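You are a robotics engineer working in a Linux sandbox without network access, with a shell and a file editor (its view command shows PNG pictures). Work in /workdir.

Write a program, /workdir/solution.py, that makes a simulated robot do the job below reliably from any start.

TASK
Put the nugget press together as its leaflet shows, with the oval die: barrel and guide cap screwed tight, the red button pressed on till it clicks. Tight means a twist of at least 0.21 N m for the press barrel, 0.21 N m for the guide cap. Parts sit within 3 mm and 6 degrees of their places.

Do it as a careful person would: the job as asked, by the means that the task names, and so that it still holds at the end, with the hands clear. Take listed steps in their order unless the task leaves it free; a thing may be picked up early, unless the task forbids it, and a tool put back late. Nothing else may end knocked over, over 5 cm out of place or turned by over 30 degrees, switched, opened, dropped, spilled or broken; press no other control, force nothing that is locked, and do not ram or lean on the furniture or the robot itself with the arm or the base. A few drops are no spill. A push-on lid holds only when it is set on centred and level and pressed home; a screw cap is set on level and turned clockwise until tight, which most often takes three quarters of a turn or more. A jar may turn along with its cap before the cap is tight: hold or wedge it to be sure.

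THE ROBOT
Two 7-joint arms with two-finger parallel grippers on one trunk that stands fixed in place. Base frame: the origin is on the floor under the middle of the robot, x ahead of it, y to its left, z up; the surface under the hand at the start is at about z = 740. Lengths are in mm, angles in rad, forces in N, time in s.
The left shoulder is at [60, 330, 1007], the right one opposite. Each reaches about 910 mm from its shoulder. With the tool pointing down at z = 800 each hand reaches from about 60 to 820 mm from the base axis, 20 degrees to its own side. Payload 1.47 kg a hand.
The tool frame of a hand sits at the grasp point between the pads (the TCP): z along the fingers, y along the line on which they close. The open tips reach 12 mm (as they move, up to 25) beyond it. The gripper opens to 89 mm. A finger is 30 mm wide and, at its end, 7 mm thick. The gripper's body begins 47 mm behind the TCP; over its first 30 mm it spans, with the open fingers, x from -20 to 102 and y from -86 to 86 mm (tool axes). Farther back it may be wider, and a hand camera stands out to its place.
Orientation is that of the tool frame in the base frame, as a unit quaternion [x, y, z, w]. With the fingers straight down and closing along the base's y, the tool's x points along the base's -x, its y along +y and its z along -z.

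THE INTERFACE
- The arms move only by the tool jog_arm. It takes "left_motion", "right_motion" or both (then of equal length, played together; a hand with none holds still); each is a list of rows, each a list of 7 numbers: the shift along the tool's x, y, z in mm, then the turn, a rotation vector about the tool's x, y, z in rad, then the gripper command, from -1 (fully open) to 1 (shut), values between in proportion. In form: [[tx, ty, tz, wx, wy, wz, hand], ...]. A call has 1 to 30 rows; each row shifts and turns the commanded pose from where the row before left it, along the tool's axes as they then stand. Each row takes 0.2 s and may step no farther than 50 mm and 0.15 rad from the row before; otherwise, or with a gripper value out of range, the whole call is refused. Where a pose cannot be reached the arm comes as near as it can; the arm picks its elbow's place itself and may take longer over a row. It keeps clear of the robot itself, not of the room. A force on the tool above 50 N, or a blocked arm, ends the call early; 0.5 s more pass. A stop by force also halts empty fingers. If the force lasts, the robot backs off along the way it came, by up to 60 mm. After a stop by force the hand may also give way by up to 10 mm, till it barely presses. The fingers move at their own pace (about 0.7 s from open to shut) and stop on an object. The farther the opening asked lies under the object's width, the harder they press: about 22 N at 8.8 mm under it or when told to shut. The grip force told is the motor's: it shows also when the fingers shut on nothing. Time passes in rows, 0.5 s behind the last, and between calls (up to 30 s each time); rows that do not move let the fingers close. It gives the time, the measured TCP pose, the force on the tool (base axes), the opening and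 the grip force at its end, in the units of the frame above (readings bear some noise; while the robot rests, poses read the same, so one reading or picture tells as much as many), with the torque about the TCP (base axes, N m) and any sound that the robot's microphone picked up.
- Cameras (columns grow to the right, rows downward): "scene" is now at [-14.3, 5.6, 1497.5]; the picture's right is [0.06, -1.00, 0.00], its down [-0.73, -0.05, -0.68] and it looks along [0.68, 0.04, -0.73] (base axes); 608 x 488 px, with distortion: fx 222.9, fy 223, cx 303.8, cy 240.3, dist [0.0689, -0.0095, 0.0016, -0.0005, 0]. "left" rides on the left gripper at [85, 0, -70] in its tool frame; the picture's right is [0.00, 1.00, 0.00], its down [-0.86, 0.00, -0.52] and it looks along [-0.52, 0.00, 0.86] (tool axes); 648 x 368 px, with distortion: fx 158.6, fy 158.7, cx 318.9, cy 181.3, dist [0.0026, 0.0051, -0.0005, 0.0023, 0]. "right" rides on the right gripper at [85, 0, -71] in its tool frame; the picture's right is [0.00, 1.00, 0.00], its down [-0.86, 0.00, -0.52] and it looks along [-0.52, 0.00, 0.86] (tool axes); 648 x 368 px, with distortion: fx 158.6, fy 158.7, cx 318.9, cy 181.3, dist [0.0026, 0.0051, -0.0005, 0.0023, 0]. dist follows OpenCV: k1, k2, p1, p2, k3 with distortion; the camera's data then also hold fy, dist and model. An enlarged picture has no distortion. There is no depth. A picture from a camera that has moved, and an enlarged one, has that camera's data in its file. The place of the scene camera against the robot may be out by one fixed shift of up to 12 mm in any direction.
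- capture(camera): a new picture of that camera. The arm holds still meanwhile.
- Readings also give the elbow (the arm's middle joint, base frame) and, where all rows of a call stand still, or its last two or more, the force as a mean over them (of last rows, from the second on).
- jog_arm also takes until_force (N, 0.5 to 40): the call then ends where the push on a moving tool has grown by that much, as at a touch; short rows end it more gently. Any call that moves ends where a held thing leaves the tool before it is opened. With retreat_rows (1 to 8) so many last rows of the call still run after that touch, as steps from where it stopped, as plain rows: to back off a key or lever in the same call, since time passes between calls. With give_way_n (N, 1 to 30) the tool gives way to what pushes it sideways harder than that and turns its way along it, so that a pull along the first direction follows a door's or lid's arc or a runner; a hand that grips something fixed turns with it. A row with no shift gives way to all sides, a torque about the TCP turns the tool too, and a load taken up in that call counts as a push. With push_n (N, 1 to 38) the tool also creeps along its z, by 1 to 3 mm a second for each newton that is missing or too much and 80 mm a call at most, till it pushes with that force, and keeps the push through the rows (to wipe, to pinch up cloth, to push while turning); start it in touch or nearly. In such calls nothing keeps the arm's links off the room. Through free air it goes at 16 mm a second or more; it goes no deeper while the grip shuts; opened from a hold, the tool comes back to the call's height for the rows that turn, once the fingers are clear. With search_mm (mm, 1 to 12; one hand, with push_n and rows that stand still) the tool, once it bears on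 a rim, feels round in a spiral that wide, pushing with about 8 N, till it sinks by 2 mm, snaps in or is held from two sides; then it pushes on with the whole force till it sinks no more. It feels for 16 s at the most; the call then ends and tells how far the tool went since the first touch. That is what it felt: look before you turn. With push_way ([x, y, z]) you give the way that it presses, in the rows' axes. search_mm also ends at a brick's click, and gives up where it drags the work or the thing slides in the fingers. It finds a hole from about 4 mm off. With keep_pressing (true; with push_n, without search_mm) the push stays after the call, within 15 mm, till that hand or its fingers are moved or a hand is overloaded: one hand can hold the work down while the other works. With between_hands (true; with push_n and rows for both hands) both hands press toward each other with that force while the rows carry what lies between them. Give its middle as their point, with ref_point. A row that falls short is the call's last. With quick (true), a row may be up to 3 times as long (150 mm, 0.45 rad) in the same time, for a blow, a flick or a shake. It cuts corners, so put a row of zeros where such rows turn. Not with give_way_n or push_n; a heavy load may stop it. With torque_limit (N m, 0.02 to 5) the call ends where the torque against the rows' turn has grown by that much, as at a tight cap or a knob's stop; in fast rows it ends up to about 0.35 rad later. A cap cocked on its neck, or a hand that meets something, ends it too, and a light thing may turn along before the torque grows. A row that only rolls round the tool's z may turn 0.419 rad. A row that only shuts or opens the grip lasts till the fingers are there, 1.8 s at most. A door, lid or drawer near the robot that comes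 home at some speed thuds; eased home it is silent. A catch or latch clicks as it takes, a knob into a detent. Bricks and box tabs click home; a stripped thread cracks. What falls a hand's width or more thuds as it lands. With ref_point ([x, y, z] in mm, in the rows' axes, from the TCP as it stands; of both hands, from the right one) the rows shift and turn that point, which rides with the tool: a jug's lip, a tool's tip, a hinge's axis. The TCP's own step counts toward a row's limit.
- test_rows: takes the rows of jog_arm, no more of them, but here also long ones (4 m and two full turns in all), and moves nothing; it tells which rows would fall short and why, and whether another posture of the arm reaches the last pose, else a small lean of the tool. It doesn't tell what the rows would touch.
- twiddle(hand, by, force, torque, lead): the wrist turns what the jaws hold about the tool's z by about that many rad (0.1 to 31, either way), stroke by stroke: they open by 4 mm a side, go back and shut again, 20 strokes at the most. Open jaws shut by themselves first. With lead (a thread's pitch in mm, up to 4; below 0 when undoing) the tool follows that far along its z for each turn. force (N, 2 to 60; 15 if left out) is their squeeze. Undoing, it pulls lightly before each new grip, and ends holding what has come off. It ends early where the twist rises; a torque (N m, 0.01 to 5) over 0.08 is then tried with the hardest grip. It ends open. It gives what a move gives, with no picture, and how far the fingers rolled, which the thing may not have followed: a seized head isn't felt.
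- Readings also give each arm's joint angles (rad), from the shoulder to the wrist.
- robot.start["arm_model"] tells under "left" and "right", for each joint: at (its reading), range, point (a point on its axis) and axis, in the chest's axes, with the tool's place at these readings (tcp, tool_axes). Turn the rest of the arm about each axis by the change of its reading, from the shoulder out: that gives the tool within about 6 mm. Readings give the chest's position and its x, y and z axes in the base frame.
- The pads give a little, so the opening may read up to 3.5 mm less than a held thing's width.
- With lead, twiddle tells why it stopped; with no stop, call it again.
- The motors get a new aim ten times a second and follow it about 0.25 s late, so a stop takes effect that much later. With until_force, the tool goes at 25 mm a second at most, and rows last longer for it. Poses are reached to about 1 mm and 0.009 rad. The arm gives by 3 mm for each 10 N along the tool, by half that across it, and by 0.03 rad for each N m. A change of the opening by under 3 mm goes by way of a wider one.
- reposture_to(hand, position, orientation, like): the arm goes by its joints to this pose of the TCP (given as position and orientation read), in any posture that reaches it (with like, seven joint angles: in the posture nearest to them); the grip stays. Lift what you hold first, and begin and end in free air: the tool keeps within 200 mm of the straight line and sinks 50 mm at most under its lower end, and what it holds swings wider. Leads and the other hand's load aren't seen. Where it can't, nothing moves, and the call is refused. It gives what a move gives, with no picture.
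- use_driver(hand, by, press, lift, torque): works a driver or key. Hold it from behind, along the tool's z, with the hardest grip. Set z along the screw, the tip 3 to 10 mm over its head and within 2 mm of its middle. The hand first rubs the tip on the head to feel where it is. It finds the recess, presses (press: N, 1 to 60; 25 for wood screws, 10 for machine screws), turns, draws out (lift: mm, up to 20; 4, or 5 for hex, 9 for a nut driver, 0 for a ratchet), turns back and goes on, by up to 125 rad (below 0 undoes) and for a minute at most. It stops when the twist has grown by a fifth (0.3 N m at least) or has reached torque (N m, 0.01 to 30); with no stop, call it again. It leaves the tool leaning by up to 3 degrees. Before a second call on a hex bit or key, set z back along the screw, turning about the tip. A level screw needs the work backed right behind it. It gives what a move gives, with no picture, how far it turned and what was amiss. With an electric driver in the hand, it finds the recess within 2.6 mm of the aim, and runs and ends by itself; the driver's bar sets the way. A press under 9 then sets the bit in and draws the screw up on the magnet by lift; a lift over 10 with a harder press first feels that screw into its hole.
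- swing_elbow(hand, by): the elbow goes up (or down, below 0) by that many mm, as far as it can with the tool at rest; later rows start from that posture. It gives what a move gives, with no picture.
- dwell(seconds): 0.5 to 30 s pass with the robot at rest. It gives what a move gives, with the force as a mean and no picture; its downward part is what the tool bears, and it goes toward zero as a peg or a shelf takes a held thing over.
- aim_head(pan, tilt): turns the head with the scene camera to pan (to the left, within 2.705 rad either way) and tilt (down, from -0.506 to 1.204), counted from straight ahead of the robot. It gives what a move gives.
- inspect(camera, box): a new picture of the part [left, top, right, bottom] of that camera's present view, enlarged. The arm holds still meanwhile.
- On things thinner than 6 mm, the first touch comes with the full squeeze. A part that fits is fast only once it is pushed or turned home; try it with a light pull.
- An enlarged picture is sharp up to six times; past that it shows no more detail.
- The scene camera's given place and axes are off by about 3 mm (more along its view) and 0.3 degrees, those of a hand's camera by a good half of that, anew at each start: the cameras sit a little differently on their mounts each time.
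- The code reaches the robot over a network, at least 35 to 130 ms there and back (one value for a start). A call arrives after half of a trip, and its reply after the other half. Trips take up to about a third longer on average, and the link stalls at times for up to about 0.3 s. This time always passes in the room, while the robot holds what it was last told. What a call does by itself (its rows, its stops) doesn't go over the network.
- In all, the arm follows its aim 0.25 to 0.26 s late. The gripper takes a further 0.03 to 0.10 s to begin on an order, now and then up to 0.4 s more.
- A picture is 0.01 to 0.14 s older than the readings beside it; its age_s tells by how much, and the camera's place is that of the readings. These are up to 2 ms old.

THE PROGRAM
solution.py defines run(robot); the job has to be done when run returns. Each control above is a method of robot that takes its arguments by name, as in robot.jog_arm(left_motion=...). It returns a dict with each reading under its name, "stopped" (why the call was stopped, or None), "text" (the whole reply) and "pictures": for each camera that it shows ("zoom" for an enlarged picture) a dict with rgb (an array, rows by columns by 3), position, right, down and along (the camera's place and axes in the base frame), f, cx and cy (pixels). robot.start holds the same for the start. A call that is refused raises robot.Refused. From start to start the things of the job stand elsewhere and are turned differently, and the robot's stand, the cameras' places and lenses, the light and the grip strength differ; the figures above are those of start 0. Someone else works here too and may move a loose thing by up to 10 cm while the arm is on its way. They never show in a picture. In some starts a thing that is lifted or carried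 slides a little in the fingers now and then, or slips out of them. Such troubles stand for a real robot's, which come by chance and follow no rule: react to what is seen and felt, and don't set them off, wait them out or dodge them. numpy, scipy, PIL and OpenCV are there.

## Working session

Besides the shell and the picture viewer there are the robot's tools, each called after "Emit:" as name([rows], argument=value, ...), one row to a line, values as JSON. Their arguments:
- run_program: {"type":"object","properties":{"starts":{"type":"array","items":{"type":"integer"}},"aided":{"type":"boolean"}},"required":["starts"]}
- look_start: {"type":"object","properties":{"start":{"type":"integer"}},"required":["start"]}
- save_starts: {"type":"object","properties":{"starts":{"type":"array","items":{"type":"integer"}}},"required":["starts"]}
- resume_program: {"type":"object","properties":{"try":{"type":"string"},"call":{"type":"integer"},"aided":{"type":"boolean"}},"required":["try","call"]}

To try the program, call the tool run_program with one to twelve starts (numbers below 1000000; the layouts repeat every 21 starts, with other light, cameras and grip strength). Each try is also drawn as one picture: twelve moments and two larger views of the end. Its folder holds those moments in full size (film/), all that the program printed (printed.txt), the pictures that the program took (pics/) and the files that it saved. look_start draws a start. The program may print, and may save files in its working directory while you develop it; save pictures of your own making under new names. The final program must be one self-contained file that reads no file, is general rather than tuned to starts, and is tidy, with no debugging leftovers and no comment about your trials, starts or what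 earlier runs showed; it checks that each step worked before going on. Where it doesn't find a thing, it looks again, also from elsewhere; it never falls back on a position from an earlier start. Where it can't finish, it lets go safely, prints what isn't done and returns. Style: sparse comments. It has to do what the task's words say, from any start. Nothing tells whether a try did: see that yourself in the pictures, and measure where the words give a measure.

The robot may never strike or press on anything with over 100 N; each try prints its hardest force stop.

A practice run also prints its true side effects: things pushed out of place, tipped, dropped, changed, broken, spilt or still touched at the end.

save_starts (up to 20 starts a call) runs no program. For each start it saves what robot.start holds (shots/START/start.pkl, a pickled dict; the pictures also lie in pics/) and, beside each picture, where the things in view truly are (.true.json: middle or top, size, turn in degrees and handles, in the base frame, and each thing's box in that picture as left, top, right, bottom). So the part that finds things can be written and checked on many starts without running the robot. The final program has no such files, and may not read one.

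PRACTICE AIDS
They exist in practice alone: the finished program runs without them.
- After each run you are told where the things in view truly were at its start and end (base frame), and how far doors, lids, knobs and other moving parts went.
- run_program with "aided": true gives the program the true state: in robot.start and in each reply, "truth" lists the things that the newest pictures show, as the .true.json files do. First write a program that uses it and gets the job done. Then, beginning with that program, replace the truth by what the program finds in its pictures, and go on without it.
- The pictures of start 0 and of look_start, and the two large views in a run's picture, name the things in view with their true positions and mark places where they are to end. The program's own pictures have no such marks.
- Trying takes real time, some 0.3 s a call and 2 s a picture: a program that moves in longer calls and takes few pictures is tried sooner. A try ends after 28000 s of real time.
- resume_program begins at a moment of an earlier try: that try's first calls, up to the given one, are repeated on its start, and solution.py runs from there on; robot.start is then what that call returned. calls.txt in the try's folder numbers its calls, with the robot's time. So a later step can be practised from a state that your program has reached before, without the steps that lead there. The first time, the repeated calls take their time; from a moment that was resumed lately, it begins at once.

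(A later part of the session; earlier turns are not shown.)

```bash
cd /workdir; cat src/e_bench.py src/f_plan.py
```

```text
# ---------------------------------------------------------------- finding things

class Bench:
    """Knows where things are, and looks for them."""

    def __init__(self, rig):
        self.rig, self.poses, self.last_seen = rig, {}, {}

    @property
    def stand(self):
        return self.poses[STAND]

    def things(self, *but):
        return [(thing, pose) for thing, pose in self.poses.items() if thing not in but]

    def park(self, but=None):
        for hand in self.rig.hands.values():
            if hand is not but:
                hand.park(self.things())

    def find_stand(self):
        for head, y, within in ((None, 0, 3), ((0, 48), 0, 30), ((25, 48), 350, 30), ((-25, 48), -350, 30)):
            if head:
                self.rig.aim_head(*head)
            middle = np.array([700, y, TABLE + 30])
            view = self.rig.view("scene", middle, 240)
            match, pose = search(view, STAND, upright(STAND, within=within), middle, (160, 260))
            print("stand", round(match, 2), pose is not None and show(pose), view.grey)  # DBG
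            if match > 0.4:
                self.poses[STAND] = pose
                return
        raise Trouble("the stand is not to be seen")

    def overview(self):
        """The left and right halves of the table from the scene camera: pairs of a middle and a view."""
        self.park()
        middles = place(self.stand) + [[-75, 135, 10], [-75, -135, 10]]
        return [(middle, self.rig.view("scene", middle, 170)) for middle in middles]

    def find_leaflet(self, halves):
        views, others = [view for _, view in halves], self.things(LEAFLET)
        starts = ranked(result for turn in np.arange(-8, 8.1, 0.5) for result in peaks(
            views, LEAFLET, self.stand @ shift(90, 0, 1) @ yaw(turn) @ pitch(-60), spread(36, 60, 0, 1.5), 1.5, others))
        match, pose = best_of(views, LEAFLET, starts[:4], FLAT, others)
        print("leaflet", round(match, 2), show(inv(self.stand) @ pose), cpu())  # DBG
        if match:
            self.poses[LEAFLET] = pose

    def standing(self, halves, thing):
        """The best (match, pose) of a thing that stands as it was laid out."""
        rests = upright(thing, within=45 if thing is PAN else 180)
        if thing in (DIE, NOODLE_DIE):
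            rests = upright(thing, TABLE + BOARD.high[2]) + rests * (BOARD in self.poses)
        return best(search(view, thing, rests, middle, (175, 170), self.things(thing)) for middle, view in halves)

    def survey(self, halves, thing, least):
        match, pose = self.standing(halves, thing)
        print("survey", thing.name, round(match, 2), pose is not None and show(pose), cpu())  # DBG
        if match > least:
            self.poses[thing], self.last_seen[thing] = pose, halves

    def lookouts(self, side, height):
        """Poses from which a hand sees the stand from above and aslant, from as far round as it reaches."""
        points = []
        for back, lean, order in ((100, 45, 1), (10, 33, -1)):
            tools = [self.stand @ yaw(azimuth) @ shift(-back, 0, height) @ leaning(0, lean)
                     for azimuth in range(-60, 61, 10)]
            tools = [tool for tool in tools if stretch(side, tool) < 622]
            points += (tools[:1] + tools[1:][-1:])[::order]
        return points

    def calibrate(self):
        """Measures the stand's place and the hand cameras' mounts, and corrects the scene camera by them."""
        rough, sightings = self.stand, {}
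        for hand in self.rig.hands.values():
            for tool in self.lookouts(hand.side, 170):
                hand.travel(tool, self.things())
                view = hand.view(carry(rough, [-10, 0, 40]), 80)
                starts = [pose for z in (-4, 0, 4)
                          for _, pose in peaks([view], STAND, raised(rough, z), spread(22, 22, 0, 1.2), 1.2)]
                match, pose = best_of([view], STAND, starts, [5, 5, 5, 0.3, 0.3, 2])
                print("calib", hand.side, round(match, 2), show(pose), view.grey)  # DBG
                if match > 0.4:
                    sightings[view] = pose
            hand.park(self.things())
        if any(sum(view.camera == side for view in sightings) < 2 for side in SIDE):
            raise Trouble("the hand cameras do not see the stand well")
        stand = calibrate(sightings, STAND, rough, self.rig.mounts)
        error = shift(*(place(stand) - place(rough)))
        self.poses = {thing: error @ pose for thing, pose in self.things()} | {STAND: stand}
        scene = camera_pose(self.rig.lenses["scene"])
        self.rig.mounts["scene"] = inv(scene) @ error @ scene @ self.rig.mounts["scene"]
        print("calibrated", show(stand), [round(view.match(STAND, stand), 2) for view in sightings], cpu())  # DBG

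    def near(self, view, thing, span):
        """The best (match, pose) of a thing about where it was last seen."""
        pose = self.poses[thing]
        return search(view, thing, [shift(*-place(pose)[:2]) @ pose], place(pose), (span, span), self.things(thing))

    def track(self, view, thing, span):
        match, pose = self.near(view, thing, span)
        print("  track", thing.name, round(match, 2), pose is not None and show(pose)); true(thing.name)  # DBG
        if match < 0.42:
            del self.poses[thing]
            raise Trouble(f"the {thing.name} is not where it was")
        self.poses[thing] = pose

    def refresh(self, loose, wanted):
        """Sees whether the loose things are still in their places; the wanted one is left for a closer search."""
        halves = self.overview()
        for thing in loose:
            if thing in self.poses and max(self.near(view, thing, 4)[0] for _, view in halves) > 0.4:
                if tilt(self.poses[thing]) < 3 and self.poses[thing][2, 3] < TABLE + 3:
                    self.last_seen[thing] = halves
            elif thing in self.poses or thing is not wanted:
                self.survey(halves, thing, 0.5)
        return halves

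    def look_at(self, thing, pose):
        """Two views of a thing from well apart, by the hand that sees it best."""
        others, middle = self.things(thing), carry(pose, thing.middle)
        things, points = [*others, (thing, pose)], carry(pose, thing.skin[:60])
        relief, pairs = Relief(things, 13), []
        for side, hand in self.rig.hands.items():
            stations = []
            for azimuth, (back, lean) in itertools.product(range(-80, 81, 20), ((25, 33), (115, 45))):
                tool = shift(*middle) @ yaw(azimuth) @ shift(-back, 0, 25 + thing.radius) @ leaning(0, lean)
                tool = raised(tool, max(0, relief.rise(carry(tool, hand_skin(80, 18))) + 25))
                if stretch(side, tool) < 622 and twist(side, tool) < 80:
                    eye = place(tool @ self.rig.mounts[side])
                    seen = 1 - hidden(eye, [(tool, 80)], points, others).mean()
                    stations.append((seen * min(1, 200 / norm(eye - middle)), unit(eye - middle), tool))
            for (one, ray, tool), (two, other_ray, other_tool) in itertools.combinations(stations, 2):
                worth = np.sqrt(one * two) * np.minimum(abs(ray - other_ray)[:2], 0.38).sum() * (1.5 - hand.parked / 2)
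                pairs.append((worth - abs(azimuth_of(tool) - azimuth_of(other_tool)) / 5000, (hand, tool, other_tool)))
        if not pairs:
            return []
        hand, *tools = best(pairs)[1]
        self.park(but=hand)
        views = []
        for tool in sorted(tools, key=lambda tool: norm(place(tool) - place(hand.pose))):
            hand.travel(tool, things)
            hand.grip(max(hand.opening, 80))
            views.append(hand.view(middle, 1.3 * thing.radius + 15))
        return views

    def examine(self, thing, pose, berths=()):
        """Takes a close look where a thing seems to be, in one of its berths or anyhow; tells whether it is there."""
        self.poses.pop(thing, None)
        views, others, middle = self.look_at(thing, pose), self.things(), carry(pose, thing.middle)
        if not views:
            return False
        slack, enough = [2, 2, 2, 2, 2, 5], 0.4 if thing in (PAN, BARREL, PISTON) else 0.48
        berths = [berth for berth in berths if norm(carry(berth, thing.middle) - middle) < 70]
        match, found = best_of(views, thing, berths[:1], slack, others)
        if match < enough + 0.16:
            starts = ranked(result for berth in (*berths, pose)
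                            for result in peaks(views, thing, berth, spread(4, 4, 1, 1), 1, others))
            starts = starts[:3] + [climb(views, thing, start, others) for start in starts[:2]]
            match, found = best([(match + 0.02, found), best_of(views, thing, starts, slack, others)])
        if match < enough + 0.12:
            match, found = best([(match, found), *rummage(views, thing, middle, [12 + thing.radius / 5] * 2, others)])
        print("  examine", thing.name, round(match, 2), found is not None and show(found), CALLS, cpu()); true(thing.name)  # DBG
        if match > enough:
            self.poses[thing] = thing.tidy(found)
        return match > enough

    def suspects(self, halves, thing, berths):
        """Poses worth a close look for a thing that is missing."""
        match, pose = self.standing(halves, thing)
        print("  standing", round(match, 2), pose is not None and show(pose), cpu())  # DBG
        if match > 0.6:
            yield pose
        found = [(match, pose)]
        for (_, view), (_, earlier) in zip(halves, self.last_seen.get(thing, ())):
            view.compare(earlier)
        for middle, view in halves:
            found += rummage([view], thing, middle, (190, 180), self.things())
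            found += [(view.match(thing, berth, self.things()), berth) for berth in berths]
        print("  suspects", [(round(float(m), 2), show(p).round().tolist()) for m, p in sorted(found, key=lambda r: -r[0])[:5] if m], cpu()); true(thing.name)  # DBG
        yield from ranked(result for result in found if result[0] > 0.22)[:8]
        yield berths[0]
        for hand in self.rig.hands.values():
            for tool in self.lookouts(hand.side, 240)[:2]:
                self.park(but=hand)
                hand.travel(tool, self.things())
                middle = carry(self.stand, [-30, 0, 0])
                found = rummage([hand.view(middle, 190)], thing, middle, (150, 200), self.things())
                print("  suspects", hand.side, [(round(float(m), 2), show(p).round().tolist()) for m, p in sorted(found, key=lambda r: -r[0])[:5]], cpu())  # DBG
                yield from ranked(result for result in found if result[0] > 0.35)[:3]

    def find(self, halves, thing, berths):
        tried = []
        for pose in self.suspects(halves, thing, berths):
            middle = carry(pose, thing.middle)
            if all(norm(middle - other) > 12 for other in tried):
                tried.append(middle)
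                if self.examine(thing, pose, berths):
                    return
        raise Lost(f"the {thing.name} is nowhere to be seen")


# ---------------------------------------------------------------- planning

@dataclass(eq=False)
class Part:
    """Heights are those of the part's foot above the table."""
    thing: Thing
    seat: np.ndarray  # its final pose in the stand's frame
    mouth: float      # where it meets what it goes on or into
    stop: float       # where lowering it ends
    width: float      # between the pads
    bites: list       # the pads' lowest corner, ahead of the part's axis and above its foot, and the hand's lean
    holds: list       # other places to take it by: a frame with y between the pads, and the width there
    side: float = 0   # its tilt when it lies on its side, if it can
    screwed: bool = False

    def grips(self):
        """The grips by which it can be put on the press."""
        azimuths = {PAN: [0], HANDLE: [0, 180]}.get(self.thing, range(0, 360, 10))
        tip = shift(15, 0, -tip_depth(self.width))
        return [Grip(self.thing, yaw(azimuth) @ shift(x, 0, z) @ leaning(0, lean) @ tip, self.width, 0.5 * rank)
                for azimuth in azimuths for rank, (x, z, lean) in enumerate(self.bites)]

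    def handholds(self, pose):
        """The grips from above by which it can be moved, however it lies."""
        azimuths = [0, 180] if self.thing in (PAN, HANDLE) else np.arange(0, 360, 20)
        grips = []
        for (frame, width), x, depth in itertools.product(self.holds, (0, -9, 9), (8, 4)):
            tools = yaw(azimuths)[:, None] @ frame @ leaning(0, np.arange(0, 360, 10))
            for tool in tools.reshape(-1, 4, 4) @ shift(x, 0, depth - tip_depth(width)):
                _, roll, down = (pose @ tool)[2, :3]
                if abs(roll) < 0.45 and down < -0.25:
                    grips.append(Grip(self.thing, tool, width, 1 + 6 * abs(roll) + abs(x) / 15 + 3 / depth))
        return grips


def across(z, width):
    return shift(z=z), width


def endways(length):
    return shift(z=length / 2) @ spin([90, 0, 0]), length


def bites(z, *leans):
    return [(-2, z, lean) for lean in leans]


PARTS = [
    Part(PAN, shift(0.5, 0, 14), 14, 14, 28, [(-73, 3.5, 30), (-74, 3.5, 22), (-69, 3.5, 42), (-62, 3.5, 58)],
         [across(12, 75), (shift(-65, 0, 14), 28)]),
    Part(DIE, shift(z=50) @ yaw(90), 64, 63, 52.5, bites(1, 25, 32), [across(4.5, 52.5)]),
    Part(BARREL, shift(z=56), 64, 62, 55.5, bites(33, 30, 38), [across(42, 55.5), across(20, 58), endways(66)], 90, True),
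    Part(PISTON, shift(z=56), 122, 56, 9.5, bites(80, 30, 38), [across(45, 9.5), across(70, 9.5), across(7, 48)], 100),
    Part(CAP, shift(z=113), 178, 119, 62.5, bites(1.5, 35, 42), [across(6, 62.5), across(20, 33.5), endways(26)], 0, True),
    Part(SLEEVE, shift(z=139), 178, 139, 19, bites(1.5, 35, 28, 42), [across(7, 19), endways(14)], 90),
    Part(HANDLE, shift(z=153) @ yaw(90), 178, 153, 22, bites(1.5, 35, 42, 49, 56),
         [across(7, 22), (shift(30, 0, 7), 22), endways(14)]),
    Part(BUTTON, shift(z=168), 178, 168, 21, bites(3, 35, 28, 42), [across(7, 21), endways(15.5)], 90)]
PITCH, STROKE = 3.0, 70.0
LANE = Thing("lane", [Slab((-190, -75), (-45, 45), (0, 20))], spacing=8)


def hover(pose, grip):
    """How far a hand has to rise from a grip to be clear above the thing."""
    fingers = carry(pose @ grip.pose, hand_skin(grip.opening))
    return carry(pose, grip.thing.skin[:500])[:, 2].max() - fingers[:, 2].min() + 25


def cheapest(options):
    return [option[1:] for option in sorted(options, key=lambda option: option[0]) if option[0] < np.inf]


class Planner:
    """Weighs the ways to take a part and to bring it somewhere. An option is a side, a grip and the part's route."""

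    def __init__(self, part, bench):
        self.part, self.stand, self.things, self.costs = part, bench.stand, bench.things(part.thing), {}

    @staticmethod
    def posture(side, tool):
        """The cost of a stretched arm and a twisted wrist."""
        far, turn = stretch(side, tool), twist(side, tool)
        return 4 * ramp(far, 590, 638) ** 2 + (turn / 80) ** 2 if far < 638 and turn < 110 else np.inf

    def crowding(self, tool, grip):
        """The cost of having little room for the open hand."""
        key = grip.width, np.round(tool + 1e-3, 1).tobytes()
        if key not in self.costs:
            points = carry(raised(tool, 4), hand_skin(grip.opening))
            rooms = np.array([clearance(points, [thing], 15) for thing in self.things])
            cost = 5 * np.sum(ramp(rooms, 15, 2) ** 2) + ramp(clearance(points, [(NEIGHBOURS, self.stand)]), 10, -15)
            self.costs[key] = cost if rooms.min() > 2 else np.inf
        return self.costs[key]

    def strain(self, side, tools, grip):
        cost = max(self.posture(side, tool) for tool in tools)
        return cost + max(self.crowding(tool, grip) for tool in tools) if cost < np.inf else cost

    def pick(self, side, pose, grip):
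        """The cost of coming down on the part and taking it."""
        top = hover(pose, grip)
        tools = [raised(pose @ grip.pose, height) for height in (0, top / 2, top, top + 40, top + 80)]
        cost = grip.cost + self.strain(side, tools[:3], grip)
        if cost == np.inf or any(self.crowding(tool, grip) == np.inf for tool in tools[3:]):
            return np.inf
        points = np.vstack([carry(tool, hand_skin(grip.opening)) for tool in tools[:2]])
        return cost if clearance(points, [(grip.thing, pose)]) > 1.5 else np.inf

    @staticmethod
    def within_reach(pose, grips):
        for grip, side in itertools.product(grips, SIDE):
            tool = pose @ grip.pose
            if Planner.posture(side, tool) < np.inf and carry(tool, hand_skin(grip.width, 200))[:, 2].min() > TABLE - 0.5:
                yield side, grip

    def deliveries(self, pose, grips, routes):
        """The options for taking the part along one of the routes, the best first."""
        options = []
        for side, grip in self.within_reach(pose, grips):
            cost = self.pick(side, pose, grip)
            for route in routes if cost < np.inf else ():
                turn = abs(azimuth_of(route[0] @ grip.pose) - azimuth_of(pose @ grip.pose))
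                strain = self.strain(side, [step @ grip.pose for step in route], grip)
                options.append((cost + strain + turn / 180, side, grip, route))
        print("  options", sum(o[0] < np.inf for o in options), sorted(round(float(o[0]), 1) for o in options)[:3], cpu())  # DBG
        return cheapest(options)

    def releases(self, grip):
        """The best few (cost, pose at the origin) in which to let the part go: best where it ends upright."""
        thing, leans = grip.thing, np.arange(-44.0, 87, 2)
        tools = leaning(0, leans)
        poses = tools @ inv(grip.pose)
        tilts = np.minimum(tilt(poses), 180 - tilt(poses)) if thing.flips else tilt(poses)
        basin = np.degrees(np.arctan2(thing.high[1], thing.middle[2])) * (1.0 if thing is CAP else 0.55)
        feet = carry(poses, thing.skin[:1500])[..., 2].min(1)
        lowest = np.minimum(feet, carry(tools, hand_skin(grip.width, 200))[..., 2].min(1) - 1)
        costs = np.select([tilts < basin, abs(tilts - self.part.side) < 10, tilts > 170],
                          [tilts / basin * 2 + (tilts / basin) ** 2 * 4, 12 + abs(tilts - self.part.side) / 5, 24], np.inf)
        costs += np.where(feet - lowest < 12, (feet - lowest) / 2.5, np.inf) + 3 * ramp(abs(leans - 25), 30, 65) ** 2
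        found = []
        while len(found) < 3 and costs.min() < np.inf:
            index = costs.argmin()
            middle = carry(poses[index], thing.middle)
            found.append((costs[index], shift(-middle[0], -middle[1], TABLE - lowest[index]) @ poses[index]))
            costs[abs(leans - leans[index]) < 9] = np.inf
        return found

    def spots(self, pose, others):
        """A dozen free places on the table, each with a cost."""
        free = Relief(others, 3).heights < TABLE + 1
        points = carry(self.stand, lattice(np.arange(-180, 21, 10), np.arange(-220, 221, 10), [0]))
        rooms = 2 * cv2.distanceTransform(free.astype(np.uint8), cv2.DIST_L2, 5)[Relief.cells(points)]
        ways, spots = norm(points[:, :2] - place(pose)[:2]) / 120, []
        for index in np.argsort(ways + 6 * ramp(rooms - self.part.thing.high[1], 50, 0)):
            if len(spots) < 12 and all(norm(points[index, :2] - spot) > 40 for _, spot in spots):
                spots.append((ways[index], points[index, :2]))
        return spots

    def landings(self, side, grip, spots, others, bound=np.inf):
        """(cost, side, grip, route) for setting the part down, turned so that it is easy to take again."""
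        options, thing = [], grip.thing
        for (cost, rest), (way, spot), azimuth in itertools.product(self.releases(grip), spots, range(-90, 91, 30)):
            there = shift(*spot) @ yaw(azimuth) @ rest
            total = cost + way + self.posture(side, there @ grip.pose)
            if thing in (PAN, HANDLE) or abs(tilt(there) - self.part.side) < 10 < self.part.side:
                total += abs(wrap(heading(there @ pitch(-tilt(there))), thing.period or 180)) / 25
            if total < bound:
                room = clearance(carry(there, thing.skin[:300]), others, 40)
                total += 5 * ramp(room, 40, 8) ** 2 + self.crowding(there @ grip.pose, grip) if room > 8 else np.inf
                options.append((total, side, grip, [raised(there, 20), there]))
                bound = min(bound, total + 1.5)
        return options

    def removals(self, pose, keep_clear):
        """The options for moving the part to a free place, and for standing it up if it has fallen."""
        others, options, hopes = [*self.things, *keep_clear], [], []
        for side, grip in self.within_reach(pose, self.part.grips() + self.part.handholds(pose)):
            release = min((cost for cost, _ in self.releases(grip)), default=np.inf)
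            hopes.append((grip.cost + self.posture(side, pose @ grip.pose) + release, side, grip))
        spots, tried = self.spots(pose, others), 0
        for side, grip in cheapest(hopes):
            cost = self.pick(side, pose, grip)
            if cost < np.inf:
                found = sorted(self.landings(side, grip, spots, others), key=lambda option: option[0])[:2]
                options += [(cost + total, *rest) for total, *rest in found]
                tried += 1
            if tried >= 15 and len(cheapest(options)) >= 24:
                break
        print("  removals", len(hopes), tried, sorted(round(float(o[0]), 1) for o in options)[:5], cpu())  # DBG
        return cheapest(options)
```

```bash
cd /workdir; cat src/g_job.py dev/hooks.py dev/mk.py dev/drop.py dev/restore.py dev/lg
```

```text
# ---------------------------------------------------------------- the job

class Job:
    def __init__(self, robot):
        self.rig = Rig(robot)
        self.bench = Bench(self.rig)
        self.done, self.fast, self.attempts = [], set(), Counter()

    def berths(self, part):
        """The poses in which a part may be on the press, its seat first."""
        seat = self.bench.stand @ part.seat
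        if part.thing is PAN:
            return [seat @ shift(-back) @ yaw(turn) for back in range(0, 90, 6) for turn in (0, -5, 5)]
        return [raised(seat, height) @ yaw(turn) for height in np.arange(0, part.mouth + 2 - part.seat[2, 3], 3)
                for turn in np.arange(0, part.thing.period or 1, 10 if part.thing is DIE else 6)]

    def entered(self, part, pose):
        return tilt(pose) < 12 and any(norm(place(pose) - place(berth)) < 8 for berth in self.berths(part))

    def placed(self, part, share):
        """Whether a part is in its place, within a share of 3 mm and 6 degrees, and fast if it has to be."""
        if part.thing not in self.bench.poses or (part.screwed or part.thing is BUTTON) and part not in self.fast:
            return False
        off = inv(self.bench.stand @ part.seat) @ self.bench.poses[part.thing]
        turn = abs(wrap(heading(off), part.thing.period)) if part.thing.period else 0
        return norm(place(off) * [1, 1, 0.7]) < 3 * share and max(tilt(off), turn) < 6 * share

    def routes(self, part):
        """The ways onto the press: the part's poses, from the first in free air on."""
        seat, pose = self.bench.stand @ part.seat, self.bench.poses[part.thing]
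        if part.thing is PAN:
            return [[seat @ shift(x, 0, z) for x, z in ((-100, 6), (-35, 6), (-25, 2), (0, 0))]]
        turns = range(0, 360, part.thing.period or 10)
        if self.entered(part, pose):
            turns = [heading(inv(seat) @ pose)]
            turns = np.round(np.divide(turns, 180)) * 180 if part.thing.period else turns
        ends = [raised(seat @ yaw(turn), part.stop - part.seat[2, 3]) for turn in turns]
        return [[raised(end, part.mouth + 16 - part.stop), end] + [end @ yaw(-STROKE)] * part.screwed for end in ends]

    def choose(self, options):
        """The first of the options that the arm can carry out; kinds that have been tried twice come last."""
        def kind(side, grip, route):
            return side, grip.thing, round(grip.cost, 1), round(azimuth_of(route[0] @ grip.pose) / 30)

        self.bench.park()
        options = sorted(options[:8] + options[8:120:4], key=lambda option: self.attempts[kind(*option)] // 2)
        for side, grip, route in options:
            hand, pose, others = self.rig.hands[side], self.bench.poses[grip.thing], self.bench.things(grip.thing)
            start, tools = pose @ grip.pose, [step @ grip.pose for step in route]
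            approach = [raised(start, hover(pose, grip)), start]
            ways = itertools.islice(courses(side, start, tools[0], others, round(grip.width), grip), 5)
            if hand.reaches(approach) and any(hand.reaches([*approach, *thinned(way), *tools]) for way in ways):
                print("  plan", grip.thing.name, side, grip.width, "az/lean", [(round(azimuth_of(t)), round(lean_of(t))) for t in (start, tools[0])], show(route[-1]), cpu())  # DBG
                self.attempts[kind(side, grip, route)] += 1
                return hand, grip, route
            print("  no reach", side, [(round(azimuth_of(t)), round(lean_of(t))) for t in (start, tools[0])], LAST[0]["text"][:160])  # DBG
        return None

    def grasp(self, hand, grip, loose):
        """Takes hold of a thing; one that lies loose is looked at twice on the way down."""
        thing, bench = grip.thing, self.bench
        height = hover(bench.poses[thing], grip)
        hand.grip(grip.opening)
        tool = bench.poses[thing] @ grip.pose
        hand.travel(raised(tool, height), bench.things(), then=[tool])
        for level, span, next_level in ((height, 10, 5), (5, 4, 0)):
            if loose:
                bench.track(hand.view(carry(bench.poses[thing], thing.middle), thing.radius + 3 * span), thing, span)
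            tool = bench.poses[thing] @ grip.pose
            hand.settle(raised(tool, level))
            if not hand.feel(raised(tool, next_level), speed=5 if next_level else 2):
                hand.lift(1)
                if hand.pose[2, 3] > tool[2, 3] + 5:
                    del bench.poses[thing]
                    raise Trouble(f"the fingers met something on their way to the {thing.name}")
            elif not next_level:
                hand.settle(tool)
        print("  at grip", place(hand.pose) - place(tool), hand.read("contact_force"))  # DBG
        hand.grip(0)
        print("  width", hand.width, hand.read("grip_force"), hand.read("contact_force"))  # DBG
        held = inv(hand.pose) @ bench.poses.pop(thing)
        if abs(hand.width - grip.width) > 4:
            raise Trouble(f"the fingers missed the {thing.name}")
        held[1, 3] = inv(grip.pose)[1, 3]
        hand.load = replace(grip, pose=inv(held))

    def weigh_up(self, hand):
        """Looks how the part lies in the fingers, in which it may have slid and turned."""
        thing, others = hand.load.thing, self.bench.things()
        view = hand.view(carry(hand.held, thing.middle), thing.radius + 15)
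        axes, slack = yaw(azimuth_of(hand.pose)), [1.5, 0.4, 1.0, 0.3, 1.5, 2]
        match, pose = best_of([view], thing, [hand.held], slack, others, axes)
        print("  held", round(match, 2), show(pose), "was", show(hand.held)); true(thing.name)  # DBG
        if match < 0.65:
            pad, offsets = carry(hand.pose, [0, 0, 15]), carry(axes, spread(14, 0, 10, 1) - [0, 0, 4])
            slid = ranked(result for angle in range(-21, 22, 3) for result in peaks(
                [view], thing, about(pad, spin(axes[:3, 1] * angle)) @ hand.held, offsets, 1, others, 2))
            match, pose = best([(match + 0.06, pose), best_of([view], thing, slid[:6], slack, others, axes)])
            print("  slid?", round(match, 2), show(pose))  # DBG
        if match < 0.33:
            raise Trouble(f"the {thing.name} has shifted in the fingers")
        hand.load.pose = inv(pose) @ hand.pose

    def release(self, hand, opening=None):
        grip, pose = hand.load, hand.held
        self.bench.poses[grip.thing], hand.load = pose, None
        hand.grip(opening or grip.opening)
        hand.lift(hover(pose, grip))

    def set_down(self, hand, route):
        thing = hand.load.thing
        hand.travel(route[0] @ hand.load.pose, self.bench.things(), then=[route[1] @ hand.load.pose])
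        if hand.feel(raised(route[1], 5) @ hand.load.pose, speed=3):
            hand.feel(raised(route[1], -4) @ hand.load.pose, speed=1.5, force=2)
        print("  set down", show(hand.held), hand.read("contact_force"))  # DBG
        self.release(hand)
        self.bench.examine(thing, self.bench.poses[thing])

    def move_aside(self, part):
        """Moves a part to a free place, standing it up as far as it can; tells whether there was a way."""
        lane = [] if self.done or part.thing is PAN else [(LANE, self.bench.stand)]
        plan = self.choose(Planner(part, self.bench).removals(self.bench.poses[part.thing], lane))
        if plan:
            hand, grip, route = plan
            self.grasp(hand, grip, loose=True)
            hand.lift(12)
            self.set_down(hand, route)
        return bool(plan)

    def free_hands(self):
        """Puts down whatever a hand still holds after a mishap."""
        for hand in self.rig.hands.values():
            if hand.load and hand.width > 3:
                hand.load = replace(hand.load, width=round(hand.width))
                part = next(part for part in PARTS if part.thing is hand.load.thing)
                if not self.entered(part, hand.held):
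                    planner, others = Planner(part, self.bench), self.bench.things()
                    options = cheapest(planner.landings(hand.side, hand.load, planner.spots(hand.held, others), others))
                    for *_, route in options[:10]:
                        if hand.reaches([step @ hand.load.pose for step in route]):
                            self.set_down(hand, route)
                            break
                    else:
                        hand.feel(raised(hand.pose, TABLE - hand.pose[2, 3]))
            if hand.load or hand.opening == 0:
                hand.load = None
                hand.grip(min(hand.width + 22, 89))
                hand.lift(30)

    def lower(self, hand, pose):
        """Lowers the part until it bears; tells whether it got about as far as the pose."""
        goal = pose @ hand.load.pose
        if hand.pose[2, 3] > goal[2, 3] + 8:
            hand.feel(raised(goal, 5), speed=3)
        for _ in range(3):
            if hand.push < 4:
                hand.feel(raised(goal, -4), speed=1.5)
            print("  lowered", show(hand.held), hand.read("contact_force"))  # DBG
            if hand.pose[2, 3] < goal[2, 3] + 3.5:
                break
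        return hand.pose[2, 3] < goal[2, 3] + 7

    def slide_in(self, hand, route):
        tools = [step @ hand.load.pose for step in route]
        hand.feel(*tools[1:3], speed=4)
        hand.feel(raised(tools[3], 2), speed=2)
        print("  slid", show(hand.held), hand.read("contact_force"))  # DBG
        if norm(place(hand.pose)[:2] - place(tools[3])[:2]) > 6:
            return False
        return self.lower(hand, route[3])

    def stroke(self, hand, begin, angle, pace, limit):
        """One clockwise stroke along the thread; gives the angle turned and whether the torque stopped it."""
        before, axis = azimuth_of(hand.pose), place(self.bench.stand)
        arc = [raised(turned(begin, axis, -a), -PITCH * a / 360) for a in np.linspace(0, angle, 8)[1:]]
        why = hand.follow(paced([hand.pose, *arc], 3, pace), torque_limit=limit)
        print("  twist", round(before - azimuth_of(hand.pose)), why and why[:16], hand.read("contact_force"), hand.read("wrist_torque") * 100, hand.width)  # DBG
        return before - azimuth_of(hand.pose), "torque" in (why or "") or abs(hand.read("wrist_torque")[2]) > 0.3

    def regrip(self, hand, begin):
        load, hand.load = hand.load, None
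        hand.grip(load.opening)
        hand.move([begin])
        hand.settle(begin)
        hand.grip(0)
        hand.load = load

    def screw(self, hand, part, start):
        """Turns the part stroke by stroke until it is tight."""
        top, travel = start @ hand.load.pose, start[2, 3] - TABLE - part.seat[2, 3]
        begin, total = raised(top, -0.7), 0.0
        for _ in range(18):
            angle, tight = self.stroke(hand, begin, STROKE, 5 if PITCH * total / 360 < travel - 1 else 2.8, 0.3)
            total += angle
            begin = raised(top, -min(PITCH * total / 360, travel))
            self.regrip(hand, begin)
            if tight:
                angle, tight = self.stroke(hand, begin, 22, 0.85, 0.45)
                total += angle
                if tight:
                    print("  tight after", round(total))  # DBG
                    self.fast.add(part)
                    return
                self.regrip(hand, begin)

    def unscrew(self, hand, part):
        """Undoes a part that has got tight before it was home."""
        begin = turned(hand.pose, place(self.bench.stand), -STROKE)
        for _ in range(11):
            self.regrip(hand, begin)
            self.stroke(hand, begin, -STROKE, 5, 1.0)
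            begin = raised(begin, PITCH * STROKE / 360)
        self.fast.discard(part)

    def install(self, part):
        """Puts a part on the press, or puts it right there; tells whether there was a way."""
        thing, pose = part.thing, self.bench.poses[part.thing]
        plan = self.choose(Planner(part, self.bench).deliveries(pose, part.grips(), self.routes(part)))
        if not plan:
            return False
        hand, grip, route = plan
        entered = self.entered(part, pose)
        self.grasp(hand, grip, loose=not entered)
        if entered and part.screwed and part in self.fast:
            self.unscrew(hand, part)
            entered = False
        elif entered and thing is not PAN:
            route[1] = raised(route[1], min(0, pose[2, 3] - route[1][2, 3]))
        elif not entered:
            hand.lift(12)
        for miss in ((0, 0), (0, 0), (1.5, 0), (-1.5, 0), (0, 1.5), (0, -1.5)):
            steps = [shift(*miss) @ step for step in route]
            if entered and thing is PAN:
                hand.feel(raised(hand.pose, 2), steps[0] @ hand.load.pose, force=8)
            if not entered or thing is PAN:
                hand.travel(steps[0] @ hand.load.pose, self.bench.things(), [step @ hand.load.pose for step in steps])
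                self.weigh_up(hand)
                hand.settle(steps[0] @ hand.load.pose)
            if self.slide_in(hand, steps) if thing is PAN else self.lower(hand, steps[1]):
                break
            entered = thing is PAN
            if not entered:
                hand.feel(steps[0] @ hand.load.pose, force=8)
        else:
            raise Trouble(f"the {thing.name} does not go on")
        if part.screwed:
            self.screw(hand, part, route[1])
        if thing is BUTTON:
            hand.feel(raised(hand.pose, -10), force=6, speed=1)
            self.fast.add(part)
        self.release(hand, part.width + 10 if thing is DIE else None)
        return True

    def true_up(self, die):
        """Presses on the die with two fingertips, and so seats it in the ring and turns it into line."""
        pose, seat = self.bench.poses[DIE], self.bench.stand @ die.seat
        pose = shift(*place(pose)) @ yaw(heading(pose))
        turn = np.clip(wrap(heading(seat) - heading(pose), 180), -40, 40)
        goal = shift(*place(seat)[:2], pose[2, 3]) @ yaw(heading(pose) + turn)
        tips = replace(die, width=6, bites=[(-10, 8, 25)]).grips()
        plan = self.choose(Planner(die, self.bench).deliveries(pose, tips, [[goal]]))
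        if not plan:
            return False
        hand, grip, _ = plan
        hand.grip(grip.opening)
        hand.travel(raised(pose @ grip.pose, 25), self.bench.things())
        hand.settle(raised(pose @ grip.pose, 25))
        hand.feel(raised(pose @ grip.pose, -22), force=3, speed=2)
        print("  rub", show(hand.pose), hand.read("contact_force"))  # DBG
        hand.feel(*(step @ inv(pose) @ hand.pose for step in blend(pose, goal, np.linspace(0.2, 1, 5))), force=8, speed=1)
        hand.lift(30)
        return True

    def in_lane(self, pan):
        """The parts that stand in the way of sliding the pan in."""
        steps = self.routes(pan)[0]
        body = np.vstack([PAN.skin[:500], carry(pan.grips()[0].pose, hand_skin(50))])
        swept = carry(blend(steps[0], steps[-1], np.linspace(0, 1, 12) ** 2), body).reshape(-1, 3)
        return [part for part in PARTS[1:] if part not in self.done and part.thing in self.bench.poses
                and clearance(swept, [(part.thing, self.bench.poses[part.thing])]) < 2.5]

    def beside(self, part):
        """The loose parts close to a part, the closest first."""
        points = carry(self.bench.poses[part.thing], part.thing.skin[:300])
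        gaps = {other: clearance(points, [(other.thing, self.bench.poses[other.thing])], 70) for other in PARTS
                if other is not part and other not in self.done and other.thing in self.bench.poses}
        return [other for other in sorted(gaps, key=gaps.get) if gaps[other] < 70]

    def check(self, part):
        berths = self.berths(part)
        self.bench.examine(part.thing, berths[0], berths)

    def advance(self, part):
        """Does the next thing that brings a part nearer to its seat."""
        thing, bench = part.thing, self.bench
        self.free_hands()
        if not (thing in bench.poses and self.entered(part, bench.poses[thing])):
            halves = bench.refresh([NOODLE_DIE, *(other.thing for other in PARTS if other not in self.done)], thing)
            if thing not in bench.poses:
                bench.find(halves, thing, self.berths(part))
                if self.placed(part, 0.7):
                    return
        for other in self.in_lane(part)[:1] if thing is PAN else ():
            if self.move_aside(other) or any(self.move_aside(next_to) for next_to in self.beside(other)):
                return
        if thing is DIE and self.entered(part, bench.poses[thing]) and self.true_up(part) or self.install(part):
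            self.check(part)
        elif not any(self.move_aside(other) for other in [part, *self.beside(part)]):
            del bench.poses[thing]
            raise Lost(f"no hand can take the {thing.name}")

    def complete(self, part):
        tries = 0
        while not self.placed(part, 0.72 if tries < 3 else 1):
            if tries >= 16:
                raise Trouble(f"the {part.thing.name} could not be put in its place")
            tries += 1
            print(part.thing.name, CALLS, cpu(), self.rig.readings["clock"])  # DBG
            try:
                self.advance(part)
            except Trouble as trouble:
                print("TROUBLE", CALLS, [(h.side, show(h.pose), h.width) for h in self.rig.hands.values() if not h.parked])  # DBG
                print(f"Trying again: {trouble}.")
                tries += 5 * isinstance(trouble, Lost)

    def prepare(self):
        for hand in self.rig.hands.values():
            hand.take_posture()
        self.bench.find_stand()
        halves = self.bench.overview()
        self.bench.find_leaflet(halves)
        for thing in (DIE, NOODLE_DIE, BOARD, BARREL, PISTON, CAP, PAN, SLEEVE, HANDLE, BUTTON):
            self.bench.survey(halves, thing, 0.4)
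        self.bench.calibrate()

    def work(self):
        self.prepare()
        for part in PARTS:
            self.complete(part)
            self.done.append(part)
        for part in PARTS:
            if part.thing in (PAN, HANDLE):
                self.check(part)
                self.complete(part)


def run(robot):
    job = Job(robot)
    for step in (job.work, job.free_hands, job.bench.park):
        try:
            step()
        except Trouble as trouble:
            print(f"Stopped: {trouble}.")
    missing = [part.thing.name for part in PARTS if not job.placed(part, 1)]
    print(f"Not in place: {', '.join(missing)}." if missing else "The press is put together.")


# ---- dev hooks
import pickle, time
np.set_printoptions(precision=1, suppress=True, linewidth=200)
def show(pose): return np.r_[place(pose), heading(pose), tilt(pose)]
def cpu(): return 'cpu %.0f' % time.process_time()
LOG = []
import builtins
def print(*a):
    with open('log.txt', 'a') as f: builtins.print(*a, file=f)
    if a and str(a[0]).startswith(('Trying', 'The ', 'Not ', 'Stopped')): builtins.print(*a)
_view = Rig.view
def _logged(self, camera, point, radius):
    v = _view(self, camera, point, radius)
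    b = globals().get('BENCH')
    LOG.append(dict(n=CALLS[0], camera=camera, carrier=v.carrier, mount=self.mounts[camera].copy(), hands=v.hands, grey=v.grey, f=v.f, cx=v.centre[0], cy=v.centre[1],
                    point=point, truth=LAST[0].get('truth'), poses={t.name: p.copy() for t, p in b.poses.items()} if b else {},
                    load=[(h.load.thing.name, h.held) for h in self.hands.values() if h.load]))
    if len(LOG) == 1: LOG[0].update(lenses={c: {k: (np.zeros((*np.shape(v)[:2], 0), np.uint8) if k == 'rgb' else v) for k, v in p.items()} for c, p in self.lenses.items()}, state=globals().get('STATE') and {k: STATE[k] for k in ('mounts', 'greys', 'lenses')})
    pickle.dump(LOG, open('log.pkl', 'wb'))
    if LOUD: print('   #%d view %s' % (CALLS[0], camera))
    return v
Rig.view = _logged
CALLS, LAST, LOUD = [0], [None], False
_call = Rig.call
def _counted(self, control, **a):
    r = _call(self, control, **a); CALLS[0] += 1; LAST[0] = r
    if 'out of reach' in r.get('text', ''): print('   #%d' % CALLS[0], [l for l in r['text'].split('\n') if 'reach' in l])
    if r.get('stopped') and not r['stopped'].startswith(('stopped in row')) or r.get('stopped') and 'asked' not in r['stopped']: print('   #%d STOP' % CALLS[0], r['stopped'])
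    if r.get('heard'): print('   #%d heard' % CALLS[0], r['heard'])
    return r
Rig.call = _counted
_binit = Bench.__init__
def _keep(self, rig):
    global BENCH
    _binit(self, rig); BENCH = self
Bench.__init__ = _keep
def true(*words):
    for t in (LAST[0].get('truth') or []):
        if any(w.split()[-1] == t['name'].split()[-1] and w.split()[0] in t['name'] for w in words): print('      true', t['name'], t['centre'], t['yaw'], t['tilt'], t['foot_top_z'])
def lean_of(t): return np.degrees(np.arctan2(t[2, 0], -t[2, 2]))
# mk.py [resume RUN CALL NDONE] [drop NAME:FRACTION[:NTH] ...]  -> builds a dev solution
import sys,pickle,base64,glob,os,subprocess,zlib
import numpy as np
a=sys.argv[1:]; out='\n'
if a and a[0]=='resume':
    run,call,nd=a[1],int(a[2]),int(a[3]); a=a[4:]
    sys.path.insert(0,'/workdir/dev'); from S import runviews
    import cv2
    Ls=runviews(run); off=Ls[0].e.get('off',0)
    before=[l for l in Ls if l.n<=call]; after=[l for l in Ls if l.n>call]
    st=int(run.split('start')[1])
    cal=[l for l in Ls if l.n>36] or Ls
    mounts={l.camera:l.e['mount'] for l in cal}; greys={l.camera:l.e['grey'] for l in Ls}
    state=Ls[0].e.get('state')
    if state: mounts,greys={**state['mounts'],**mounts},{**state['greys'],**greys}
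    lenses=(state or {}).get('lenses') or Ls[0].e.get('lenses') or pickle.load(open(f'/workdir/shots/{st}/start.pkl','rb'))['pictures']
    lenses={c:{k:(np.zeros((*np.shape(v)[:2],0),np.uint8) if k=='rgb' else v) for k,v in p.items()} for c,p in lenses.items()}
    poses=dict((after or before)[0 if after else -1].e['poses'])
    sc=[l for l in before if l.camera=='scene'][-2:]
    seen=[(l.e['point'],{k:l.e[k] for k in ('f','cx','cy','carrier')},cv2.imencode('.png',cv2.imread(l.file))[1].tobytes()) for l in sc]
    blob=base64.b85encode(zlib.compress(pickle.dumps(dict(mounts=mounts,greys=greys,lenses=lenses,poses=poses,seen=seen,nd=nd,call=call)))).decode()
    out+=f'STATE={blob!r}\n'+open('/workdir/dev/restore.py').read()
if a and a[0]=='drop':
    out+='DROPS=%r\n'%[(x.split(':')[0],float(x.split(':')[1])) for x in a[1:] if ':' in x]+open('/workdir/dev/drop.py').read()
for x in a:
    if x.endswith('.py'): out+=open(x).read()
open('/tmp/extra.py','w').write(out)
subprocess.run(['/workdir/build.sh','dev','/tmp/extra.py'])
_move = Hand.move
def _dropping(self, *legs, speed=30):
    todo = [d for d in DROPS if self.load and d[0] in self.load.thing.name]
    if not todo or len(legs) < 3 or CARRY[0] != 'install':
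        return _move(self, *legs, speed=speed)
    DROPS.remove(todo[0])
    path = [self.pose]
    for leg in legs:
        if norm(place(leg[-1]) - place(path[-1])) > 1 or norm(turn_between(path[-1], leg[-1])) > 0.5:
            path += paced([path[-1], *leg], speed, 7)
    k = min(int(todo[0][1] * len(path)), len(path) - 1)
    rows = self.rows(path + [path[-1]] * 4)[:k + 3]
    for r in rows[k:]: r[6] = 1 - 2 * min(self.load.width + 25, 89) / 89
    print('   DROP', self.load.thing.name, show(path[k] @ inv(self.load.pose)))
    for first in range(0, len(rows), 30):
        self.rig.call('jog_arm', **{f'{self.side}_motion': rows[first:first + 30]})
    self.rig.call('dwell', seconds=1.0)
    self.rig.call('jog_arm', **{f'{self.side}_motion': self.rows([self.pose])})
    self.parked = False
    raise Trouble(f'the {self.load.thing.name} slipped from the fingers (test)')
Hand.move = _dropping
CARRY = ['']
_install = Job.install
def _inst(self, part):
    CARRY[0] = 'install'
    try: return _install(self, part)
    finally: CARRY[0] = ''
Job.install = _inst
import base64, zlib
STATE = pickle.loads(zlib.decompress(base64.b85decode(STATE)))
CALLS[0] = STATE['call']
def _rinit(self, robot):
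    self.robot, self.readings = robot, robot.start
    if 'left_position' not in self.readings: self.readings = robot.dwell(seconds=0.5); CALLS[0] += 1
    self.hands = {side: Hand(self, side) for side in SIDE}
    for h in self.hands.values(): h.opening = round(h.width)
    self.lenses, self.mounts, self.greys = STATE['lenses'], STATE['mounts'], STATE['greys']
Rig.__init__ = _rinit
def _prepare(self):
    T = {t.name: t for t in list(globals().values()) if isinstance(t, Thing)}
    b = self.bench
    b.poses = {T[n]: p for n, p in STATE['poses'].items()}
    halves = []
    for point, e, png in STATE['seen']:
        v = View(dict(e, rgb=cv2.imdecode(np.frombuffer(png, np.uint8), 1)[:, :, ::-1]), 'scene', e['carrier'], STATE['mounts']['scene']); v.grey = STATE['greys']['scene']
        halves.append((point, v))
    b.last_seen = {t: halves for t in T.values()}
    if LEAFLET not in b.poses or tilt(b.poses[LEAFLET]) < 30: b.find_leaflet(halves)
    for part in PARTS[:STATE['nd']]:
        b.poses[part.thing] = b.stand @ part.seat; self.fast.add(part)
Job.prepare = _prepare
#!/bin/bash
grep -v "twist\|calib \|at grip\|  width" /workdir/runs/$1/log.txt | cut -c1-${2:-220}
```

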